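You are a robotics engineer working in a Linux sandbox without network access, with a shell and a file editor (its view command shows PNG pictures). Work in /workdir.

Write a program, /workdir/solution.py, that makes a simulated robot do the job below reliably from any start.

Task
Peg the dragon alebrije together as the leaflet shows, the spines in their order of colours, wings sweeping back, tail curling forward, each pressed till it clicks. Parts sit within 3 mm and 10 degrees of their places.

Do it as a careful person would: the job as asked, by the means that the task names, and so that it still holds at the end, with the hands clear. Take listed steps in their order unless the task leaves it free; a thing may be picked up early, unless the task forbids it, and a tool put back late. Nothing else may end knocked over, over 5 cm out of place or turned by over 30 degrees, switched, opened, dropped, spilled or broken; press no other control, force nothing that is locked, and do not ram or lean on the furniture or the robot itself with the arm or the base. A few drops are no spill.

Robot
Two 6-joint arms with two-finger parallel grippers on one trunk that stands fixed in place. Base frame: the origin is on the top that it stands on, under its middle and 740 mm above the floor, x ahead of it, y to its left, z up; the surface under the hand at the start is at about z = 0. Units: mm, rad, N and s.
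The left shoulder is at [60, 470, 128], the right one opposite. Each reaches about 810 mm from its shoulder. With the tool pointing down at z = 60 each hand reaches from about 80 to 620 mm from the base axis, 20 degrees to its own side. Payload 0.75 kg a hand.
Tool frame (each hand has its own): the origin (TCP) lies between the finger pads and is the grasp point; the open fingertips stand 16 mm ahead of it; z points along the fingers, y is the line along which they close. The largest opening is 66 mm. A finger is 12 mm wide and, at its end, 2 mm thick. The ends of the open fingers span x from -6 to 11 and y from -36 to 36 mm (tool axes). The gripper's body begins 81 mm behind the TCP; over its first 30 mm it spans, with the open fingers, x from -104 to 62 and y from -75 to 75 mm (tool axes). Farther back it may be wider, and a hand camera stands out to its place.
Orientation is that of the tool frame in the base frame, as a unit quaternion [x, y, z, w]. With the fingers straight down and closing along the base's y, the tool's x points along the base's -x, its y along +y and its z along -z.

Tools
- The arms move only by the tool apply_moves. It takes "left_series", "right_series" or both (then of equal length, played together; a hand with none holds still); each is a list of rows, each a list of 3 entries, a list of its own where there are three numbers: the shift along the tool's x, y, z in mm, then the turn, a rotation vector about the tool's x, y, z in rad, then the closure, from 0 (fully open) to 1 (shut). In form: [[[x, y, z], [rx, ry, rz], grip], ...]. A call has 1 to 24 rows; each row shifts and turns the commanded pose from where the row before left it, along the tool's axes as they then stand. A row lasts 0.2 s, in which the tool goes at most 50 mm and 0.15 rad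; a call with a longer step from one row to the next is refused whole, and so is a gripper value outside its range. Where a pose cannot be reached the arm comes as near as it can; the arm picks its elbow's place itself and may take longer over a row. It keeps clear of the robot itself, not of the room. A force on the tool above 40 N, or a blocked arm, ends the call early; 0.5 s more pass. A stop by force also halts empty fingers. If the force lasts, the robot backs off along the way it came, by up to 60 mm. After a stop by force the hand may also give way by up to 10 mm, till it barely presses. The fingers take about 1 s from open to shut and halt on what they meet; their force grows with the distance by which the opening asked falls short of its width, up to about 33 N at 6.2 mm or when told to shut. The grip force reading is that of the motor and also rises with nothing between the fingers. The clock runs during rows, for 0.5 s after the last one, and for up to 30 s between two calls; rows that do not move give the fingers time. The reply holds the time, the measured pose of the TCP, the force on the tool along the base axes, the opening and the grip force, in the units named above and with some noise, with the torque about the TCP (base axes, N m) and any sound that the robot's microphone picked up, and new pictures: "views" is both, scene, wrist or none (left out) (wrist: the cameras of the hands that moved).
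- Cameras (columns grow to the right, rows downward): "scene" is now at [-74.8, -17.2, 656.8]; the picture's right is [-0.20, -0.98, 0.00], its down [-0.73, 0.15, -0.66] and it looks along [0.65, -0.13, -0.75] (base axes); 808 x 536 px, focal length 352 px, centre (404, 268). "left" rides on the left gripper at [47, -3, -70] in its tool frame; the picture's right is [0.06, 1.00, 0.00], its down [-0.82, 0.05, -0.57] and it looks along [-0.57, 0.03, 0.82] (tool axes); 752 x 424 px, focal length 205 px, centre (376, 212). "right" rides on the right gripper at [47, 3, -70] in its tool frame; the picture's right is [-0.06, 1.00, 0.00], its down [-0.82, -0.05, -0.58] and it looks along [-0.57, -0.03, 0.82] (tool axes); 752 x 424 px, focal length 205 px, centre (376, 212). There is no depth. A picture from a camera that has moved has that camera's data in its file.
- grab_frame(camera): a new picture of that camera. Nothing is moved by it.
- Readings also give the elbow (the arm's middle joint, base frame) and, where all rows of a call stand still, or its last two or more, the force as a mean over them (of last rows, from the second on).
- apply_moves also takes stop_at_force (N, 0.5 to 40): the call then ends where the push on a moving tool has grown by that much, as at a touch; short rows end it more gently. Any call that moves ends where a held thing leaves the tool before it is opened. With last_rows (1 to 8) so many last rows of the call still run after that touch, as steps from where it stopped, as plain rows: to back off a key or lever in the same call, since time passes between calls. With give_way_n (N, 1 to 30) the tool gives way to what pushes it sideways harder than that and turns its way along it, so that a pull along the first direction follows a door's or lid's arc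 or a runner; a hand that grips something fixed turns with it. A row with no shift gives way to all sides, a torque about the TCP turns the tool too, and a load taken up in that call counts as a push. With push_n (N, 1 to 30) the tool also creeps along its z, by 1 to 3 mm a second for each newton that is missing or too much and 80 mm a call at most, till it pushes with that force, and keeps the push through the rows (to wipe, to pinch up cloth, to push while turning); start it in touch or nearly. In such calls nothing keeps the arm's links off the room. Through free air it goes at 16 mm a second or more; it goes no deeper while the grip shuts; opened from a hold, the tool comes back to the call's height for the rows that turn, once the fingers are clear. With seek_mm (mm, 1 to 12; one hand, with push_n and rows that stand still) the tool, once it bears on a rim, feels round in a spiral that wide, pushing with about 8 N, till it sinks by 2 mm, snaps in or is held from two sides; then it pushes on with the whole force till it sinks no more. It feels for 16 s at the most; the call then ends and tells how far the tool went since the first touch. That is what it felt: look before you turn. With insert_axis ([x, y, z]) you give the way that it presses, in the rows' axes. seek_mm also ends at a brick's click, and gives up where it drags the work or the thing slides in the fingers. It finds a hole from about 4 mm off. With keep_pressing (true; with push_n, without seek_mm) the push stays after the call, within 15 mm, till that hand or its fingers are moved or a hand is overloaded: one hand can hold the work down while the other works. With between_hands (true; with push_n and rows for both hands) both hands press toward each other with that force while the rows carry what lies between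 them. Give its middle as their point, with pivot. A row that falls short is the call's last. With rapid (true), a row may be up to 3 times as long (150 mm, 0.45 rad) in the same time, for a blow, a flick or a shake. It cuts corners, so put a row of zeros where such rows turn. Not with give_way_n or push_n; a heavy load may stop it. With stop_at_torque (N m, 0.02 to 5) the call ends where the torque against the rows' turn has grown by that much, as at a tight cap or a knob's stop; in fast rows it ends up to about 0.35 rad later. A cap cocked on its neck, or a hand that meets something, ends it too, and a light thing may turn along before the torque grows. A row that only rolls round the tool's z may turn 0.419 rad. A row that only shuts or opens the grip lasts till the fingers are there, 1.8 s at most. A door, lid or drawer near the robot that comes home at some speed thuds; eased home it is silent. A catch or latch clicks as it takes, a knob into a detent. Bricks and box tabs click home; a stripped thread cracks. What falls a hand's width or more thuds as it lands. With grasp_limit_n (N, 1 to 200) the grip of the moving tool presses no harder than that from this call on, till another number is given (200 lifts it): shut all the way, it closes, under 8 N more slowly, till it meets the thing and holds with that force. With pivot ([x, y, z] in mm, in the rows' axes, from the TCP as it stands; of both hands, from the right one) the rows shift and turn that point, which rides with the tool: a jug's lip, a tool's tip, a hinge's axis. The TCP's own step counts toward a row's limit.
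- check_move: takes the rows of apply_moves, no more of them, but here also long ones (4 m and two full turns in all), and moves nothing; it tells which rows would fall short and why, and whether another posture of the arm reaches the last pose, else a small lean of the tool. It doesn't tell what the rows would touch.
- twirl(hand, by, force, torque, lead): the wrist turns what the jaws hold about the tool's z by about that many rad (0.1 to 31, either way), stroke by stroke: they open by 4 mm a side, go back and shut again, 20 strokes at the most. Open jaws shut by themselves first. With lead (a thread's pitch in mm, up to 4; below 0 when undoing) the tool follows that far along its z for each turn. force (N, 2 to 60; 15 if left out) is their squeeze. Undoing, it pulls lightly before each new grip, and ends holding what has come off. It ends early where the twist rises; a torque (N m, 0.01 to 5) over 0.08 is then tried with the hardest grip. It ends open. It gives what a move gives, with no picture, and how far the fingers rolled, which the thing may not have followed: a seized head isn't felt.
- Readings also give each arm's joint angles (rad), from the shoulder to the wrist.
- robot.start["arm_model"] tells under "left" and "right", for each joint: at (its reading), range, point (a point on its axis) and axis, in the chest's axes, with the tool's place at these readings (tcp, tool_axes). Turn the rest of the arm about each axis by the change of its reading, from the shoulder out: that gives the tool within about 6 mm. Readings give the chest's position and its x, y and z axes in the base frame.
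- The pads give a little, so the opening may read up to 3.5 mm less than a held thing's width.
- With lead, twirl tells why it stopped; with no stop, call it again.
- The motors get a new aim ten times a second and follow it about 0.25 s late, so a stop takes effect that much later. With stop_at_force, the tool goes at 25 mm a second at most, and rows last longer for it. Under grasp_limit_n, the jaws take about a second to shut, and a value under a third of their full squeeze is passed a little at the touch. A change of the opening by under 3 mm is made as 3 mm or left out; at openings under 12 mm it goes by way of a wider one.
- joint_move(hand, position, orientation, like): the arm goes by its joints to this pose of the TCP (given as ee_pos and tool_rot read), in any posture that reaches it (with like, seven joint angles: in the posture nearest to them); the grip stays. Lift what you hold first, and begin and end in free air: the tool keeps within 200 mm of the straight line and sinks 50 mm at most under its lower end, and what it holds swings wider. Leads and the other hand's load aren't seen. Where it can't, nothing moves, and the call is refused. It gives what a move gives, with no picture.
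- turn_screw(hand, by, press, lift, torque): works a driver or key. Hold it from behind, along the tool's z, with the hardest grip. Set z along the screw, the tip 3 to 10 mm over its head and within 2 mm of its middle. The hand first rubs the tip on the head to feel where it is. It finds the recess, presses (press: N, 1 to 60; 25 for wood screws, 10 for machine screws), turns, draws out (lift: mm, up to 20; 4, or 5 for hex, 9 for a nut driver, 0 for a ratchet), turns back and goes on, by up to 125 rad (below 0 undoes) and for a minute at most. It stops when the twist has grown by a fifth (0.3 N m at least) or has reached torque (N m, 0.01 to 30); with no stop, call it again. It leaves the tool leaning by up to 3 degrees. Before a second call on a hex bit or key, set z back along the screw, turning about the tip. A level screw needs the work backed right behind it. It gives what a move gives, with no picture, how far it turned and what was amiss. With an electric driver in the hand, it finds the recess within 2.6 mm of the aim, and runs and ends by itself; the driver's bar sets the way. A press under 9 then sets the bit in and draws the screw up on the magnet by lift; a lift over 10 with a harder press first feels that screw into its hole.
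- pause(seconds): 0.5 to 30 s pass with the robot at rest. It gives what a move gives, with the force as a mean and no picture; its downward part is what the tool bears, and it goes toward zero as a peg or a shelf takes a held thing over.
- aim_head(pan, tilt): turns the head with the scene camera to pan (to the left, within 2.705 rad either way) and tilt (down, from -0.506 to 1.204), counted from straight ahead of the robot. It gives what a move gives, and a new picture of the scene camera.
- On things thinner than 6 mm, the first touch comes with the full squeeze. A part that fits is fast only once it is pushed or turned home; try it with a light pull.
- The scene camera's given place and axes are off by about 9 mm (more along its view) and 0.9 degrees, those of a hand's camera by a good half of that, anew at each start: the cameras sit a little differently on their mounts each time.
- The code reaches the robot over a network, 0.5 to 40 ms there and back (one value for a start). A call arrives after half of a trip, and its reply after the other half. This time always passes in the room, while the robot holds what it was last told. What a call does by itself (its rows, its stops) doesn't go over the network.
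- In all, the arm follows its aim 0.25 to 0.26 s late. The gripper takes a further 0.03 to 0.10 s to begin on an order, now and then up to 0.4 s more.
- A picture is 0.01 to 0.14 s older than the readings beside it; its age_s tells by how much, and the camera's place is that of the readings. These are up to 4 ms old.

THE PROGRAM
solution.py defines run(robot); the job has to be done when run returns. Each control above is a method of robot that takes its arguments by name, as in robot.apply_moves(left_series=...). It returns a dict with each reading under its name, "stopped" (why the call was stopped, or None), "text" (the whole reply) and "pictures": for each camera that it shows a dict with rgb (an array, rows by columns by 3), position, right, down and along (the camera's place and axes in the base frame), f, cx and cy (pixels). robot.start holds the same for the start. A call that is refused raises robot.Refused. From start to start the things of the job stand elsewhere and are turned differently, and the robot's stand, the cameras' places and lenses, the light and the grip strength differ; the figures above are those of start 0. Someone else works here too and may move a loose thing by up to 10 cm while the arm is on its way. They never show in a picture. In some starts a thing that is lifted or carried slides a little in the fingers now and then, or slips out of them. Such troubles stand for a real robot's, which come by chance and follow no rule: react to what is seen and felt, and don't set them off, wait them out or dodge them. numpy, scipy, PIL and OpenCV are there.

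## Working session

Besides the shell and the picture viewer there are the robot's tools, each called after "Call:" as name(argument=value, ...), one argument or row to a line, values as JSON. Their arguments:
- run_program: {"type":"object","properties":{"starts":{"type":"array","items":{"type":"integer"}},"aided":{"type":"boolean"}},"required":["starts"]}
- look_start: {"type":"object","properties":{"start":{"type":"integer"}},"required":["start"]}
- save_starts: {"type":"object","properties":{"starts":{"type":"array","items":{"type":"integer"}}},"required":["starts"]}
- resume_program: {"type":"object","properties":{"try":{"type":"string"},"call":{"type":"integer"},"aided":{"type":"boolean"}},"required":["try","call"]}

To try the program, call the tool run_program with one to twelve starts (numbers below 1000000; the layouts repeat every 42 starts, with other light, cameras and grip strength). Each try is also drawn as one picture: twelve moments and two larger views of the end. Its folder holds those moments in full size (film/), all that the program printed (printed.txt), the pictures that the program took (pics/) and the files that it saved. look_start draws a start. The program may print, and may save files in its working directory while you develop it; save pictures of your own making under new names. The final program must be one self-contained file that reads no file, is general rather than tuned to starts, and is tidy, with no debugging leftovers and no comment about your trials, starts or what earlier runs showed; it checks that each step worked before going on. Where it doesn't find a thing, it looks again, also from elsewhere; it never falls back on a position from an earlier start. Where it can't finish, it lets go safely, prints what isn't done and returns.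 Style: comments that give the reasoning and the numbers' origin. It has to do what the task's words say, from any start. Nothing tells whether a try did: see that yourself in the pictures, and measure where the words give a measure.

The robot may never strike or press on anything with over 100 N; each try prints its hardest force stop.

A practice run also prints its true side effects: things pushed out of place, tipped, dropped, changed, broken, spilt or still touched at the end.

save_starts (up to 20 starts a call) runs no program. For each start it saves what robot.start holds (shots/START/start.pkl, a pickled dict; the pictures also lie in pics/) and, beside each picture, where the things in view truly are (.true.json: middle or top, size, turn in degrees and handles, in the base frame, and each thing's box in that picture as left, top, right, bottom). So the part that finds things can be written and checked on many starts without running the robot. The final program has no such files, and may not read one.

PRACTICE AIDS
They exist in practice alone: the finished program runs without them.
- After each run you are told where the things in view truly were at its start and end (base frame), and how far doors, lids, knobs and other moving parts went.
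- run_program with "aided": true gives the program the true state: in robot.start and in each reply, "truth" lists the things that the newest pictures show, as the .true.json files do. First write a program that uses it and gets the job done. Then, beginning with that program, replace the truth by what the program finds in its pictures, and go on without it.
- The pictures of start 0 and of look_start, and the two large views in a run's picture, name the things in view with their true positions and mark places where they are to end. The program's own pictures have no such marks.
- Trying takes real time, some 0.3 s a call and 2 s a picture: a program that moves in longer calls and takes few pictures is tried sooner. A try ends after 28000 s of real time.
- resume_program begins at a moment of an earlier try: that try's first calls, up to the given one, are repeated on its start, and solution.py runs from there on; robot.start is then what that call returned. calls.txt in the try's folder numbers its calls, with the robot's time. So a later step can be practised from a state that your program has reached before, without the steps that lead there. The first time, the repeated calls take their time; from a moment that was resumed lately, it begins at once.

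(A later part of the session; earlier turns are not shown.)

Call:
run_program(
  starts=[1051,1052,1053,1054,1055,1056,1057,1058,1059,1060,1061,1062],
)

```text
start 1051: the program ran to its end; ended at 1020 s after 647 calls; force stops 0; side effects: none; picture: runs/079_start1051/film.png
truly, at the start (base frame, mm): dragon body middle [179.0, 27.0, 62.0], turned -81.0 degrees; red spine middle [268.0, 387.0, 28.0], turned -92.0 degrees; orange spine middle [207.0, 364.0, 31.0], turned -92.0 degrees; yellow spine middle [265.0, 287.0, 34.0], turned -92.0 degrees; green spine middle [204.0, 264.0, 35.0], turned -92.0 degrees; blue spine middle [209.0, 414.0, 34.0], turned -92.0 degrees; purple spine middle [266.0, 337.0, 31.0], turned -92.0 degrees; pink spine middle [205.0, 314.0, 28.0], turned -92.0 degrees; white horn middle [434.0, -317.0, 34.0], turned -68.0 degrees; yellow ear middle [396.0, -225.0, 39.0], turned -68.0 degrees; orange wing middle [445.0, -240.0, 56.0], turned -68.0 degrees; white horn middle [453.0, -364.0, 34.0], turned -68.0 degrees; yellow ear middle [415.0, -271.0, 39.0], turned -68.0 degrees; orange wing middle [482.0, -224.0, 56.0], turned -68.0 degrees; green tail middle [510.0, -332.0, 63.0], turned -68.0 degrees; wing drying board middle [457.0, -281.0, 9.0], turned -68.0 degrees
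truly, at the end (base frame, mm): dragon body middle [158.0, -100.0, 62.0], turned 46.0 degrees; red spine middle [132.0, -127.0, 96.0], turned 46.0 degrees; orange spine middle [149.0, -109.0, 101.0], turned 46.0 degrees; yellow spine middle [166.0, -92.0, 104.0], turned 46.0 degrees; green spine middle [183.0, -74.0, 105.0], turned 46.0 degrees; blue spine middle [201.0, -57.0, 103.0], turned 46.0 degrees; purple spine middle [218.0, -39.0, 99.0], turned 46.0 degrees; pink spine middle [235.0, -22.0, 94.0], turned 46.0 degrees; white horn middle [64.0, -177.0, 137.0], turned 43.0 degrees; yellow ear middle [84.0, -147.0, 145.0], turned 46.0 degrees; orange wing middle [191.0, -108.0, 125.0], turned 45.0 degrees; white horn middle [83.0, -196.0, 137.0], turned 47.0 degrees; yellow ear middle [113.0, -175.0, 145.0], turned 45.0 degrees; orange wing middle [149.0, -68.0, 125.0], turned 46.0 degrees; green tail middle [267.0, 11.0, 124.0], turned 45.0 degrees; spine drying board middle [293.0, 361.0, 9.0], turned -92.0 degrees
red spine: the dragon is not where it was
red spine: the red spine is not made out
red spine: the red spine lies where no hand can take it
All parts have clicked home.

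start 1052: the program ran to its end; ended at 825 s after 552 calls; force stops 0; side effects: none; picture: runs/079_start1052/film.png
truly, at the start (base frame, mm): dragon body middle [203.0, -167.0, 62.0], turned 176.0 degrees; red spine middle [314.0, 269.0, 28.0], turned -76.0 degrees; orange spine middle [262.0, 231.0, 31.0], turned -76.0 degrees; yellow spine middle [338.0, 172.0, 34.0], turned -76.0 degrees; green spine middle [286.0, 133.0, 35.0], turned -76.0 degrees; blue spine middle [250.0, 279.0, 34.0], turned -76.0 degrees; purple spine middle [326.0, 221.0, 31.0], turned -76.0 degrees; pink spine middle [274.0, 182.0, 28.0], turned -76.0 degrees; white horn middle [279.0, -418.0, 34.0], turned -74.0 degrees; yellow ear middle [251.0, -322.0, 39.0], turned -74.0 degrees; orange wing middle [299.0, -342.0, 56.0], turned -74.0 degrees; white horn middle [292.0, -466.0, 34.0], turned -74.0 degrees; yellow ear middle [265.0, -370.0, 39.0], turned -74.0 degrees; orange wing middle [337.0, -331.0, 56.0], turned -74.0 degrees; green tail middle [353.0, -441.0, 63.0], turned -74.0 degrees; wing drying board middle [305.0, -384.0, 9.0], turned -74.0 degrees
truly, at the end (base frame, mm): dragon body middle [192.0, -145.0, 62.0], turned 79.0 degrees; red spine middle [185.0, -181.0, 96.0], turned 79.0 degrees; orange spine middle [190.0, -157.0, 101.0], turned 79.0 degrees; yellow spine middle [194.0, -133.0, 104.0], turned 79.0 degrees; green spine middle [199.0, -109.0, 105.0], turned 79.0 degrees; blue spine middle [204.0, -85.0, 103.0], turned 79.0 degrees; purple spine middle [209.0, -61.0, 99.0], turned 78.0 degrees; pink spine middle [213.0, -37.0, 94.0], turned 79.0 degrees; white horn middle [155.0, -261.0, 137.0], turned 83.0 degrees; yellow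 ear middle [156.0, -224.0, 145.0], turned 79.0 degrees; orange wing middle [224.0, -134.0, 125.0], turned 79.0 degrees; white horn middle [182.0, -266.0, 137.0], turned 83.0 degrees; yellow ear middle [195.0, -232.0, 145.0], turned 79.0 degrees; orange wing middle [167.0, -123.0, 125.0], turned 79.0 degrees; green tail middle [222.0, 7.0, 124.0], turned 79.0 degrees; wing drying board middle [308.0, -381.0, 9.0], turned -74.0 degrees
All parts have clicked home.

start 1053: the program ran to its end; ended at 881 s after 611 calls; force stops 0; side effects: none; picture: runs/079_start1053/film.png
truly, at the start (base frame, mm): dragon body middle [241.0, -11.0, 62.0], turned -166.0 degrees; red spine middle [277.0, 299.0, 28.0], turned -76.0 degrees; orange spine middle [225.0, 260.0, 31.0], turned -76.0 degrees; yellow spine middle [301.0, 202.0, 34.0], turned -76.0 degrees; green spine middle [249.0, 163.0, 35.0], turned -76.0 degrees; blue spine middle [212.0, 308.0, 34.0], turned -76.0 degrees; purple spine middle [289.0, 250.0, 31.0], turned -76.0 degrees; pink spine middle [237.0, 211.0, 28.0], turned -76.0 degrees; white horn middle [209.0, -376.0, 34.0], turned -59.0 degrees; yellow ear middle [158.0, -291.0, 39.0], turned -59.0 degrees; orange wing middle [208.0, -298.0, 56.0], turned -59.0 degrees; white horn middle [235.0, -419.0, 34.0], turned -59.0 degrees; yellow ear middle [183.0, -334.0, 39.0], turned -59.0 degrees; orange wing middle [243.0, -277.0, 56.0], turned -59.0 degrees; green tail middle [287.0, -379.0, 63.0], turned -59.0 degrees; wing drying board middle [226.0, -337.0, 9.0], turned -59.0 degrees
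truly, at the end (base frame, mm): dragon body middle [269.0, -66.0, 62.0], turned 173.0 degrees; red spine middle [306.0, -70.0, 96.0], turned 173.0 degrees; orange spine middle [282.0, -67.0, 101.0], turned 173.0 degrees; yellow spine middle [258.0, -64.0, 104.0], turned 173.0 degrees; green spine middle [233.0, -61.0, 105.0], turned 173.0 degrees; blue spine middle [209.0, -58.0, 103.0], turned 173.0 degrees; purple spine middle [185.0, -55.0, 99.0], turned 173.0 degrees; pink spine middle [160.0, -52.0, 94.0], turned 172.0 degrees; white horn middle [388.0, -94.0, 137.0], turned 174.0 degrees; yellow ear middle [351.0, -96.0, 145.0], turned 173.0 degrees; orange wing middle [256.0, -35.0, 125.0], turned 173.0 degrees; white horn middle [391.0, -67.0, 137.0], turned 174.0 degrees; yellow ear middle [356.0, -56.0, 145.0], turned 173.0 degrees; orange wing middle [249.0, -92.0, 125.0], turned 173.0 degrees; green tail middle [115.0, -46.0, 124.0], turned 173.0 degrees; wing drying board middle [230.0, -332.0, 9.0], turned -58.0 degrees
All parts have clicked home.

start 1054: the program ran to its end; ended at 798 s after 545 calls; force stops 0; side effects: none; picture: runs/079_start1054/film.png
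truly, at the start (base frame, mm): dragon body middle [240.0, 33.0, 62.0], turned 144.0 degrees; red spine middle [294.0, 367.0, 28.0], turned -119.0 degrees; orange spine middle [229.0, 374.0, 31.0], turned -119.0 degrees; yellow spine middle [245.0, 279.0, 34.0], turned -119.0 degrees; green spine middle [181.0, 286.0, 35.0], turned -119.0 degrees; blue spine middle [253.0, 418.0, 34.0], turned -119.0 degrees; purple spine middle [269.0, 323.0, 31.0], turned -119.0 degrees; pink spine middle [205.0, 330.0, 28.0], turned -119.0 degrees; white horn middle [246.0, -330.0, 34.0], turned -105.0 degrees; yellow ear middle [272.0, -233.0, 39.0], turned -105.0 degrees; orange wing middle [302.0, -275.0, 56.0], turned -105.0 degrees; white horn middle [233.0, -378.0, 34.0], turned -105.0 degrees; yellow ear middle [259.0, -282.0, 39.0], turned -105.0 degrees; orange wing middle [341.0, -285.0, 56.0], turned -105.0 degrees; green tail middle [298.0, -388.0, 63.0], turned -105.0 degrees; leaflet middle [543.0, 118.0, 133.0], turned -96.0 degrees
truly, at the end (base frame, mm): dragon body middle [282.0, -74.0, 62.0], turned 146.0 degrees; red spine middle [313.0, -95.0, 96.0], turned 146.0 degrees; orange spine middle [292.0, -82.0, 101.0], turned 146.0 degrees; yellow spine middle [272.0, -68.0, 104.0], turned 148.0 degrees; green spine middle [252.0, -54.0, 105.0], turned 146.0 degrees; blue spine middle [231.0, -41.0, 103.0], turned 146.0 degrees; purple spine middle [211.0, -27.0, 99.0], turned 146.0 degrees; pink spine middle [191.0, -13.0, 94.0], turned 146.0 degrees; white horn middle [375.0, -154.0, 137.0], turned 146.0 degrees; yellow ear middle [341.0, -139.0, 145.0], turned 146.0 degrees; orange wing middle [284.0, -41.0, 125.0], turned 146.0 degrees; white horn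 middle [390.0, -131.0, 137.0], turned 148.0 degrees; yellow ear middle [364.0, -106.0, 145.0], turned 146.0 degrees; orange wing middle [252.0, -89.0, 125.0], turned 146.0 degrees; green tail middle [153.0, 12.0, 124.0], turned 146.0 degrees; spine drying board middle [245.0, 337.0, 9.0], turned -119.0 degrees
All parts have clicked home.

start 1055: the program ran to its end; ended at 1003 s after 665 calls; force stops 0; side effects: none; picture: runs/079_start1055/film.png
truly, at the start (base frame, mm): dragon body middle [291.0, -23.0, 62.0], turned 79.0 degrees; red spine middle [270.0, 381.0, 28.0], turned -105.0 degrees; orange spine middle [206.0, 372.0, 31.0], turned -105.0 degrees; yellow spine middle [245.0, 284.0, 34.0], turned -105.0 degrees; green spine middle [181.0, 275.0, 35.0], turned -105.0 degrees; blue spine middle [219.0, 420.0, 34.0], turned -105.0 degrees; purple spine middle [258.0, 333.0, 31.0], turned -105.0 degrees; pink spine middle [194.0, 323.0, 28.0], turned -105.0 degrees; white horn middle [224.0, -388.0, 34.0], turned -67.0 degrees; yellow ear middle [186.0, -296.0, 39.0], turned -67.0 degrees; orange wing middle [235.0, -311.0, 56.0], turned -67.0 degrees; white horn middle [244.0, -435.0, 34.0], turned -67.0 degrees; yellow ear middle [205.0, -342.0, 39.0], turned -67.0 degrees; orange wing middle [272.0, -295.0, 56.0], turned -67.0 degrees; green tail middle [301.0, -402.0, 63.0], turned -67.0 degrees; leaflet middle [587.0, -30.0, 133.0], turned -82.0 degrees
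truly, at the end (base frame, mm): dragon body middle [280.0, -87.0, 62.0], turned 131.0 degrees; red spine middle [304.0, -115.0, 96.0], turned 131.0 degrees; orange spine middle [288.0, -97.0, 101.0], turned 131.0 degrees; yellow spine middle [272.0, -79.0, 104.0], turned 131.0 degrees; green spine middle [256.0, -60.0, 105.0], turned 131.0 degrees; blue spine middle [240.0, -42.0, 103.0], turned 132.0 degrees; purple spine middle [223.0, -24.0, 99.0], turned 131.0 degrees; pink spine middle [207.0, -5.0, 94.0], turned 132.0 degrees; white horn middle [350.0, -187.0, 137.0], turned 132.0 degrees; yellow ear middle [321.0, -165.0, 145.0], turned 131.0 degrees; orange wing middle [291.0, -56.0, 125.0], turned 131.0 degrees; white horn middle [370.0, -169.0, 137.0], turned 138.0 degrees; yellow ear middle [351.0, -138.0, 145.0], turned 131.0 degrees; orange wing middle [247.0, -94.0, 125.0], turned 131.0 degrees; green tail middle [177.0, 29.0, 124.0], turned 131.0 degrees; wing drying board middle [249.0, -349.0, 9.0], turned -65.0 degrees
wing: the wing has shifted in the fingers
All parts have clicked home.

start 1056: the program ran to its end; ended at 849 s after 589 calls; force stops 0; side effects: none; picture: runs/079_start1056/film.png
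truly, at the start (base frame, mm): dragon body middle [296.0, 48.0, 62.0], turned 103.0 degrees; red spine middle [341.0, 402.0, 28.0], turned -87.0 degrees; orange spine middle [283.0, 374.0, 31.0], turned -87.0 degrees; yellow spine middle [347.0, 302.0, 34.0], turned -87.0 degrees; green spine middle [288.0, 274.0, 35.0], turned -87.0 degrees; blue spine middle [280.0, 424.0, 34.0], turned -87.0 degrees; purple spine middle [344.0, 352.0, 31.0], turned -87.0 degrees; pink spine middle [285.0, 324.0, 28.0], turned -87.0 degrees; white horn middle [147.0, -324.0, 34.0], turned -55.0 degrees; yellow ear middle [91.0, -242.0, 39.0], turned -55.0 degrees; orange wing middle [142.0, -246.0, 56.0], turned -55.0 degrees; white horn middle [176.0, -365.0, 34.0], turned -55.0 degrees; yellow ear middle [119.0, -283.0, 39.0], turned -55.0 degrees; orange wing middle [175.0, -223.0, 56.0], turned -55.0 degrees; green tail middle [225.0, -322.0, 63.0], turned -55.0 degrees; spine drying board middle [314.0, 351.0, 9.0], turned -87.0 degrees
truly, at the end (base frame, mm): dragon body middle [298.0, -108.0, 62.0], turned 124.0 degrees; red spine middle [319.0, -139.0, 96.0], turned 124.0 degrees; orange spine middle [306.0, -119.0, 101.0], turned 124.0 degrees; yellow spine middle [292.0, -98.0, 104.0], turned 124.0 degrees; green spine middle [278.0, -78.0, 105.0], turned 124.0 degrees; blue spine middle [264.0, -58.0, 103.0], turned 124.0 degrees; purple spine middle [251.0, -37.0, 99.0], turned 124.0 degrees; pink spine middle [237.0, -17.0, 94.0], turned 124.0 degrees; white horn middle [355.0, -216.0, 137.0], turned 126.0 degrees; yellow ear middle [330.0, -190.0, 145.0], turned 124.0 degrees; orange wing middle [313.0, -78.0, 125.0], turned 124.0 degrees; white horn middle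 [378.0, -201.0, 137.0], turned 130.0 degrees; yellow ear middle [363.0, -168.0, 145.0], turned 124.0 degrees; orange wing middle [265.0, -110.0, 125.0], turned 123.0 degrees; green tail middle [212.0, 20.0, 124.0], turned 124.0 degrees; spine drying board middle [319.0, 349.0, 9.0], turned -88.0 degrees
All parts have clicked home.

start 1057: the program ran to its end; ended at 812 s after 546 calls; force stops 0; side effects: none; picture: runs/079_start1057/film.png
truly, at the start (base frame, mm): dragon body middle [298.0, -7.0, 62.0], turned 69.0 degrees; red spine middle [346.0, 398.0, 28.0], turned -116.0 degrees; orange spine middle [282.0, 402.0, 31.0], turned -116.0 degrees; yellow spine middle [302.0, 308.0, 34.0], turned -116.0 degrees; green spine middle [237.0, 312.0, 35.0], turned -116.0 degrees; blue spine middle [304.0, 447.0, 34.0], turned -116.0 degrees; purple spine middle [324.0, 353.0, 31.0], turned -116.0 degrees; pink spine middle [259.0, 357.0, 28.0], turned -116.0 degrees; white horn middle [349.0, -356.0, 34.0], turned -97.0 degrees; yellow ear middle [362.0, -257.0, 39.0], turned -97.0 degrees; orange wing middle [397.0, -294.0, 56.0], turned -97.0 degrees; white horn middle [343.0, -406.0, 34.0], turned -97.0 degrees; yellow ear middle [355.0, -307.0, 39.0], turned -97.0 degrees; orange wing middle [437.0, -299.0, 56.0], turned -97.0 degrees; green tail middle [408.0, -406.0, 63.0], turned -97.0 degrees; spine drying board middle [297.0, 366.0, 9.0], turned -116.0 degrees
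truly, at the end (base frame, mm): dragon body middle [174.0, -128.0, 62.0], turned 55.0 degrees; red spine middle [152.0, -158.0, 96.0], turned 55.0 degrees; orange spine middle [167.0, -138.0, 101.0], turned 54.0 degrees; yellow spine middle [181.0, -118.0, 104.0], turned 55.0 degrees; green spine middle [195.0, -98.0, 105.0], turned 55.0 degrees; blue spine middle [209.0, -78.0, 103.0], turned 55.0 degrees; purple spine middle [223.0, -58.0, 99.0], turned 55.0 degrees; pink spine middle [237.0, -38.0, 94.0], turned 55.0 degrees; white horn middle [93.0, -219.0, 137.0], turned 56.0 degrees; yellow ear middle [108.0, -186.0, 145.0], turned 55.0 degrees; orange wing middle [207.0, -131.0, 125.0], turned 55.0 degrees; white horn middle [115.0, -235.0, 137.0], turned 55.0 degrees; yellow ear middle [141.0, -209.0, 145.0], turned 55.0 degrees; orange wing middle [160.0, -98.0, 125.0], turned 55.0 degrees; green tail middle [264.0, -1.0, 124.0], turned 54.0 degrees; spine drying board middle [298.0, 367.0, 9.0], turned -116.0 degrees
All parts have clicked home.

start 1058: the program ran to its end; ended at 868 s after 603 calls; force stops 0; side effects: none; picture: runs/079_start1058/film.png
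truly, at the start (base frame, mm): dragon body middle [276.0, -155.0, 62.0], turned -14.0 degrees; red spine middle [255.0, 257.0, 28.0], turned -93.0 degrees; orange spine middle [194.0, 235.0, 31.0], turned -93.0 degrees; yellow spine middle [250.0, 157.0, 34.0], turned -93.0 degrees; green spine middle [189.0, 135.0, 35.0], turned -93.0 degrees; blue spine middle [196.0, 285.0, 34.0], turned -93.0 degrees; purple spine middle [252.0, 207.0, 31.0], turned -93.0 degrees; pink spine middle [191.0, 185.0, 28.0], turned -93.0 degrees; white horn middle [374.0, -435.0, 34.0], turned -55.0 degrees; yellow ear middle [316.0, -353.0, 39.0], turned -55.0 degrees; orange wing middle [367.0, -356.0, 56.0], turned -55.0 degrees; white horn middle [403.0, -476.0, 34.0], turned -55.0 degrees; yellow ear middle [345.0, -394.0, 39.0], turned -55.0 degrees; orange wing middle [400.0, -333.0, 56.0], turned -55.0 degrees; green tail middle [451.0, -432.0, 63.0], turned -55.0 degrees; wing drying board middle [388.0, -394.0, 9.0], turned -55.0 degrees
truly, at the end (base frame, mm): dragon body middle [191.0, -55.0, 62.0], turned 14.0 degrees; red spine middle [155.0, -64.0, 96.0], turned 14.0 degrees; orange spine middle [178.0, -58.0, 101.0], turned 14.0 degrees; yellow spine middle [202.0, -52.0, 104.0], turned 14.0 degrees; green spine middle [226.0, -46.0, 105.0], turned 14.0 degrees; blue spine middle [250.0, -40.0, 103.0], turned 14.0 degrees; purple spine middle [273.0, -34.0, 99.0], turned 14.0 degrees; pink spine middle [297.0, -28.0, 94.0], turned 14.0 degrees; white horn middle [70.0, -71.0, 137.0], turned 21.0 degrees; yellow ear middle [103.0, -56.0, 145.0], turned 14.0 degrees; orange wing middle [214.0, -79.0, 125.0], turned 14.0 degrees; white horn middle [76.0, -97.0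, 137.0], turned 14.0 degrees; yellow ear middle [113.0, -95.0, 145.0], turned 14.0 degrees; orange wing middle [200.0, -23.0, 125.0], turned 14.0 degrees; green tail middle [341.0, -17.0, 124.0], turned 14.0 degrees; wing drying board middle [388.0, -393.0, 9.0], turned -55.0 degrees
All parts have clicked home.

start 1059: the program ran to its end; ended at 825 s after 573 calls; force stops 0; side effects: none; picture: runs/079_start1059/film.png
truly, at the start (base frame, mm): dragon body middle [219.0, -46.0, 62.0], turned 51.0 degrees; red spine middle [432.0, 322.0, 28.0], turned -99.0 degrees; orange spine middle [369.0, 306.0, 31.0], turned -99.0 degrees; yellow spine middle [417.0, 223.0, 34.0], turned -99.0 degrees; green spine middle [354.0, 207.0, 35.0], turned -99.0 degrees; blue spine middle [377.0, 356.0, 34.0], turned -99.0 degrees; purple spine middle [425.0, 272.0, 31.0], turned -99.0 degrees; pink spine middle [361.0, 257.0, 28.0], turned -99.0 degrees; white horn middle [239.0, -401.0, 34.0], turned -95.0 degrees; yellow ear middle [248.0, -302.0, 39.0], turned -95.0 degrees; orange wing middle [285.0, -337.0, 56.0], turned -95.0 degrees; white horn middle [235.0, -451.0, 34.0], turned -95.0 degrees; yellow ear middle [244.0, -352.0, 39.0], turned -95.0 degrees; orange wing middle [325.0, -341.0, 56.0], turned -95.0 degrees; green tail middle [300.0, -449.0, 63.0], turned -95.0 degrees; wing drying board middle [276.0, -380.0, 9.0], turned -95.0 degrees
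truly, at the end (base frame, mm): dragon body middle [128.0, -108.0, 62.0], turned 58.0 degrees; red spine middle [109.0, -140.0, 96.0], turned 58.0 degrees; orange spine middle [122.0, -119.0, 101.0], turned 58.0 degrees; yellow spine middle [135.0, -99.0, 104.0], turned 58.0 degrees; green spine middle [147.0, -78.0, 105.0], turned 58.0 degrees; blue spine middle [160.0, -57.0, 103.0], turned 58.0 degrees; purple spine middle [173.0, -36.0, 99.0], turned 58.0 degrees; pink spine middle [186.0, -15.0, 94.0], turned 58.0 degrees; white horn middle [53.0, -204.0, 137.0], turned 60.0 degrees; yellow ear middle [66.0, -170.0, 145.0], turned 58.0 degrees; orange wing middle [162.0, -110.0, 125.0], turned 58.0 degrees; white horn middle [76.0, -219.0, 137.0], turned 58.0 degrees; yellow ear middle [100.0, -192.0, 145.0], turned 58.0 degrees; orange wing middle [113.0, -79.0, 125.0], turned 58.0 degrees; green tail middle [210.0, 23.0, 124.0], turned 58.0 degrees; wing drying board middle [276.0, -377.0, 9.0], turned -95.0 degrees
All parts have clicked home.

start 1060: the program ran to its end; ended at 833 s after 549 calls; force stops 0; side effects: none; picture: runs/079_start1060/film.png
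truly, at the start (base frame, mm): dragon body middle [292.0, -106.0, 62.0], turned 74.0 degrees; red spine middle [225.0, 263.0, 28.0], turned -106.0 degrees; orange spine middle [161.0, 256.0, 31.0], turned -106.0 degrees; yellow spine middle [197.0, 167.0, 34.0], turned -106.0 degrees; green spine middle [133.0, 160.0, 35.0], turned -106.0 degrees; blue spine middle [175.0, 304.0, 34.0], turned -106.0 degrees; purple spine middle [211.0, 215.0, 31.0], turned -106.0 degrees; pink spine middle [147.0, 208.0, 28.0], turned -106.0 degrees; white horn middle [262.0, -420.0, 34.0], turned -126.0 degrees; yellow ear middle [321.0, -339.0, 39.0], turned -126.0 degrees; orange wing middle [334.0, -389.0, 56.0], turned -126.0 degrees; white horn middle [232.0, -460.0, 34.0], turned -126.0 degrees; yellow ear middle [291.0, -380.0, 39.0], turned -126.0 degrees; orange wing middle [366.0, -413.0, 56.0], turned -126.0 degrees; green tail middle [289.0, -492.0, 63.0], turned -126.0 degrees; spine drying board middle [182.0, 224.0, 9.0], turned -106.0 degrees
truly, at the end (base frame, mm): dragon body middle [269.0, -168.0, 62.0], turned 76.0 degrees; red spine middle [260.0, -205.0, 96.0], turned 76.0 degrees; orange spine middle [266.0, -181.0, 101.0], turned 76.0 degrees; yellow spine middle [272.0, -157.0, 104.0], turned 76.0 degrees; green spine middle [278.0, -133.0, 105.0], turned 76.0 degrees; blue spine middle [284.0, -109.0, 103.0], turned 76.0 degrees; purple spine middle [290.0, -86.0, 99.0], turned 76.0 degrees; pink spine middle [296.0, -62.0, 94.0], turned 76.0 degrees; white horn middle [226.0, -283.0, 137.0], turned 76.0 degrees; yellow ear middle [229.0, -246.0, 145.0], turned 76.0 degrees; orange wing middle [301.0, -159.0, 125.0], turned 76.0 degrees; white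 horn middle [253.0, -289.0, 137.0], turned 78.0 degrees; yellow ear middle [268.0, -256.0, 145.0], turned 76.0 degrees; orange wing middle [245.0, -145.0, 125.0], turned 76.0 degrees; green tail middle [307.0, -18.0, 124.0], turned 75.0 degrees; wing drying board middle [304.0, -418.0, 9.0], turned -126.0 degrees
All parts have clicked home.

start 1061: the program ran to its end; ended at 817 s after 565 calls; force stops 0; side effects: none; picture: runs/079_start1061/film.png
truly, at the start (base frame, mm): dragon body middle [252.0, 61.0, 62.0], turned 158.0 degrees; red spine middle [336.0, 409.0, 28.0], turned -100.0 degrees; orange spine middle [272.0, 395.0, 31.0], turned -100.0 degrees; yellow spine middle [318.0, 310.0, 34.0], turned -100.0 degrees; green spine middle [255.0, 296.0, 35.0], turned -100.0 degrees; blue spine middle [281.0, 444.0, 34.0], turned -100.0 degrees; purple spine middle [327.0, 359.0, 31.0], turned -100.0 degrees; pink spine middle [263.0, 345.0, 28.0], turned -100.0 degrees; white horn middle [238.0, -347.0, 34.0], turned -113.0 degrees; yellow ear middle [277.0, -255.0, 39.0], turned -113.0 degrees; orange wing middle [301.0, -300.0, 56.0], turned -113.0 degrees; white horn middle [219.0, -393.0, 34.0], turned -113.0 degrees; yellow ear middle [257.0, -301.0, 39.0], turned -113.0 degrees; orange wing middle [338.0, -315.0, 56.0], turned -113.0 degrees; green tail middle [282.0, -411.0, 63.0], turned -113.0 degrees; spine drying board middle [297.0, 365.0, 9.0], turned -100.0 degrees
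truly, at the end (base frame, mm): dragon body middle [301.0, -94.0, 62.0], turned 127.0 degrees; red spine middle [324.0, -123.0, 96.0], turned 127.0 degrees; orange spine middle [309.0, -104.0, 101.0], turned 127.0 degrees; yellow spine middle [295.0, -84.0, 104.0], turned 127.0 degrees; green spine middle [280.0, -65.0, 105.0], turned 127.0 degrees; blue spine middle [265.0, -45.0, 103.0], turned 127.0 degrees; purple spine middle [250.0, -26.0, 99.0], turned 127.0 degrees; pink spine middle [236.0, -6.0, 94.0], turned 127.0 degrees; white horn middle [364.0, -199.0, 137.0], turned 128.0 degrees; yellow ear middle [337.0, -174.0, 145.0], turned 127.0 degrees; orange wing middle [315.0, -63.0, 125.0], turned 127.0 degrees; white horn middle [385.0, -182.0, 137.0], turned 125.0 degrees; yellow ear middle [369.0, -150.0, 145.0], turned 127.0 degrees; orange wing middle [268.0, -98.0, 125.0], turned 127.0 degrees; green tail middle [208.0, 30.0, 124.0], turned 127.0 degrees; spine drying board middle [303.0, 363.0, 9.0], turned -100.0 degrees
All parts have clicked home.

start 1062: the program ran to its end; ended at 835 s after 557 calls; force stops 0; side effects: none; picture: runs/079_start1062/film.png
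truly, at the start (base frame, mm): dragon body middle [299.0, 32.0, 62.0], turned 95.0 degrees; red spine middle [276.0, 386.0, 28.0], turned -93.0 degrees; orange spine middle [214.0, 365.0, 31.0], turned -93.0 degrees; yellow spine middle [270.0, 286.0, 34.0], turned -93.0 degrees; green spine middle [208.0, 265.0, 35.0], turned -93.0 degrees; blue spine middle [217.0, 414.0, 34.0], turned -93.0 degrees; purple spine middle [273.0, 336.0, 31.0], turned -93.0 degrees; pink spine middle [211.0, 315.0, 28.0], turned -93.0 degrees; white horn middle [299.0, -335.0, 34.0], turned -84.0 degrees; yellow ear middle [288.0, -236.0, 39.0], turned -84.0 degrees; orange wing middle [332.0, -264.0, 56.0], turned -84.0 degrees; white horn middle [304.0, -385.0, 34.0], turned -84.0 degrees; yellow ear middle [294.0, -286.0, 39.0], turned -84.0 degrees; orange wing middle [371.0, -259.0, 56.0], turned -84.0 degrees; green tail middle [368.0, -370.0, 63.0], turned -84.0 degrees; spine drying board middle [243.0, 338.0, 9.0], turned -93.0 degrees
truly, at the end (base frame, mm): dragon body middle [280.0, -60.0, 62.0], turned 150.0 degrees; red spine middle [312.0, -78.0, 96.0], turned 150.0 degrees; orange spine middle [291.0, -66.0, 101.0], turned 151.0 degrees; yellow spine middle [270.0, -54.0, 104.0], turned 150.0 degrees; green spine middle [249.0, -42.0, 105.0], turned 150.0 degrees; blue spine middle [227.0, -30.0, 103.0], turned 150.0 degrees; purple spine middle [206.0, -18.0, 99.0], turned 150.0 degrees; pink spine middle [185.0, -6.0, 94.0], turned 150.0 degrees; white horn middle [379.0, -132.0, 137.0], turned 150.0 degrees; yellow ear middle [344.0, -119.0, 145.0], turned 150.0 degrees; orange wing middle [280.0, -26.0, 125.0], turned 150.0 degrees; white horn middle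 [392.0, -108.0, 137.0], turned 158.0 degrees; yellow ear middle [364.0, -85.0, 145.0], turned 150.0 degrees; orange wing middle [251.0, -77.0, 125.0], turned 150.0 degrees; green tail middle [145.0, 17.0, 124.0], turned 150.0 degrees; spine drying board middle [248.0, 335.0, 9.0], turned -92.0 degrees
All parts have clicked home.
```

```bash
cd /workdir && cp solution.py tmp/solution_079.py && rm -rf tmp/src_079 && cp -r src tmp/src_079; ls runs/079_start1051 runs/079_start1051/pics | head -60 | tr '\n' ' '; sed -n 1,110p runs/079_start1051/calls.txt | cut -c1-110
```

```text
runs/079_start1051: calls.txt film film.png pics printed.txt solution.py  runs/079_start1051/pics: 000_left.json 000_left.png 000_right.json 000_right.png 000_scene.json 000_scene.png 004_scene.json 004_scene.png 005_left.json 005_left.png 006_left.json 006_left.png 008_left.json 008_left.png 010_left.json 010_left.png 013_left.json 013_left.png 016_left.json 016_left.png 019_right.json 019_right.png 021_right.json 021_right.png 022_right.json 022_right.png 025_right.json 025_right.png 028_right.json 028_right.png 031_right.json 031_right.png 034_scene.json 034_scene.png 036_left.json 036_left.png 039_left.json 039_left.png 047_left.json 047_left.png 055_left.json 055_left.png 060_right.json 060_right.png 075_right.json 075_right.png 080_left.json 080_left.png 081_left.json 081_left.png 083_left.json 1 3.0 s apply_moves
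2 6.3 s apply_moves
3 7.4 s aim_head
4 12.2 s apply_moves
5 14.8 s apply_moves
6 18.4 s apply_moves
7 19.6 s apply_moves
8 24.2 s apply_moves
9 25.7 s apply_moves
10 30.7 s apply_moves
11 32.1 s apply_moves
12 37.3 s apply_moves
13 42.0 s apply_moves
14 48.0 s apply_moves
15 50.9 s apply_moves
16 54.1 s apply_moves
17 55.3 s apply_moves
18 60.3 s apply_moves
19 61.8 s apply_moves
20 66.8 s apply_moves
21 68.7 s apply_moves
22 73.8 s apply_moves
23 77.8 s apply_moves
24 79.7 s aim_head
25 82.1 s apply_moves
26 86.4 s apply_moves
27 87.9 s apply_moves
28 88.6 s apply_moves
29 89.6 s joint_move
30 90.4 s joint_move
31 91.2 s joint_move
32 92.0 s joint_move
33 92.8 s joint_move
34 93.6 s joint_move
35 95.0 s apply_moves
36 96.3 s apply_moves
37 97.3 s apply_moves
38 98.4 s apply_moves
39 99.2 s joint_move
40 100.0 s joint_move
41 101.7 s apply_moves
42 106.7 s apply_moves
43 112.1 s apply_moves
44 113.0 s apply_moves
45 117.3 s apply_moves
46 119.7 s apply_moves
47 120.5 s joint_move
48 121.2 s joint_move
49 122.1 s joint_move
50 122.8 s joint_move
51 124.0 s apply_moves
52 125.7 s apply_moves
53 131.0 s apply_moves
54 132.2 s apply_moves
55 133.7 s apply_moves
56 134.5 s joint_move
57 135.2 s joint_move
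58 136.6 s apply_moves
59 146.2 s apply_moves
60 147.5 s apply_moves
61 149.1 s apply_moves
62 153.0 s apply_moves
63 157.7 s apply_moves
64 161.7 s apply_moves
65 166.8 s apply_moves
66 173.5 s apply_moves
67 174.2 s apply_moves
68 175.3 s aim_head
69 179.9 s apply_moves
70 185.9 s apply_moves
71 188.2 s apply_moves
72 191.4 s apply_moves
73 196.6 s apply_moves
74 200.3 s apply_moves
75 205.6 s apply_moves
76 210.0 s apply_moves
77 211.9 s apply_moves
78 214.8 s apply_moves
79 218.4 s apply_moves
80 219.1 s joint_move
81 219.9 s joint_move
82 220.7 s joint_move
83 222.2 s apply_moves
84 227.6 s apply_moves
85 228.3 s apply_moves
86 229.3 s aim_head
87 232.4 s apply_moves
88 235.1 s apply_moves
89 237.3 s apply_moves
90 241.4 s apply_moves
91 246.8 s apply_moves
92 248.6 s apply_moves
93 254.0 s apply_moves
94 259.4 s apply_moves
95 260.1 s apply_moves
96 262.0 s apply_moves
97 265.0 s apply_moves
98 268.5 s apply_moves
99 269.3 s joint_move
100 270.1 s joint_move
101 270.9 s joint_move
102 272.4 s apply_moves
103 277.8 s apply_moves
104 279.5 s apply_moves
105 280.5 s aim_head
106 283.2 s apply_moves
107 287.2 s apply_moves
108 292.6 s apply_moves
109 295.2 s apply_moves
110 300.4 s apply_moves
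```

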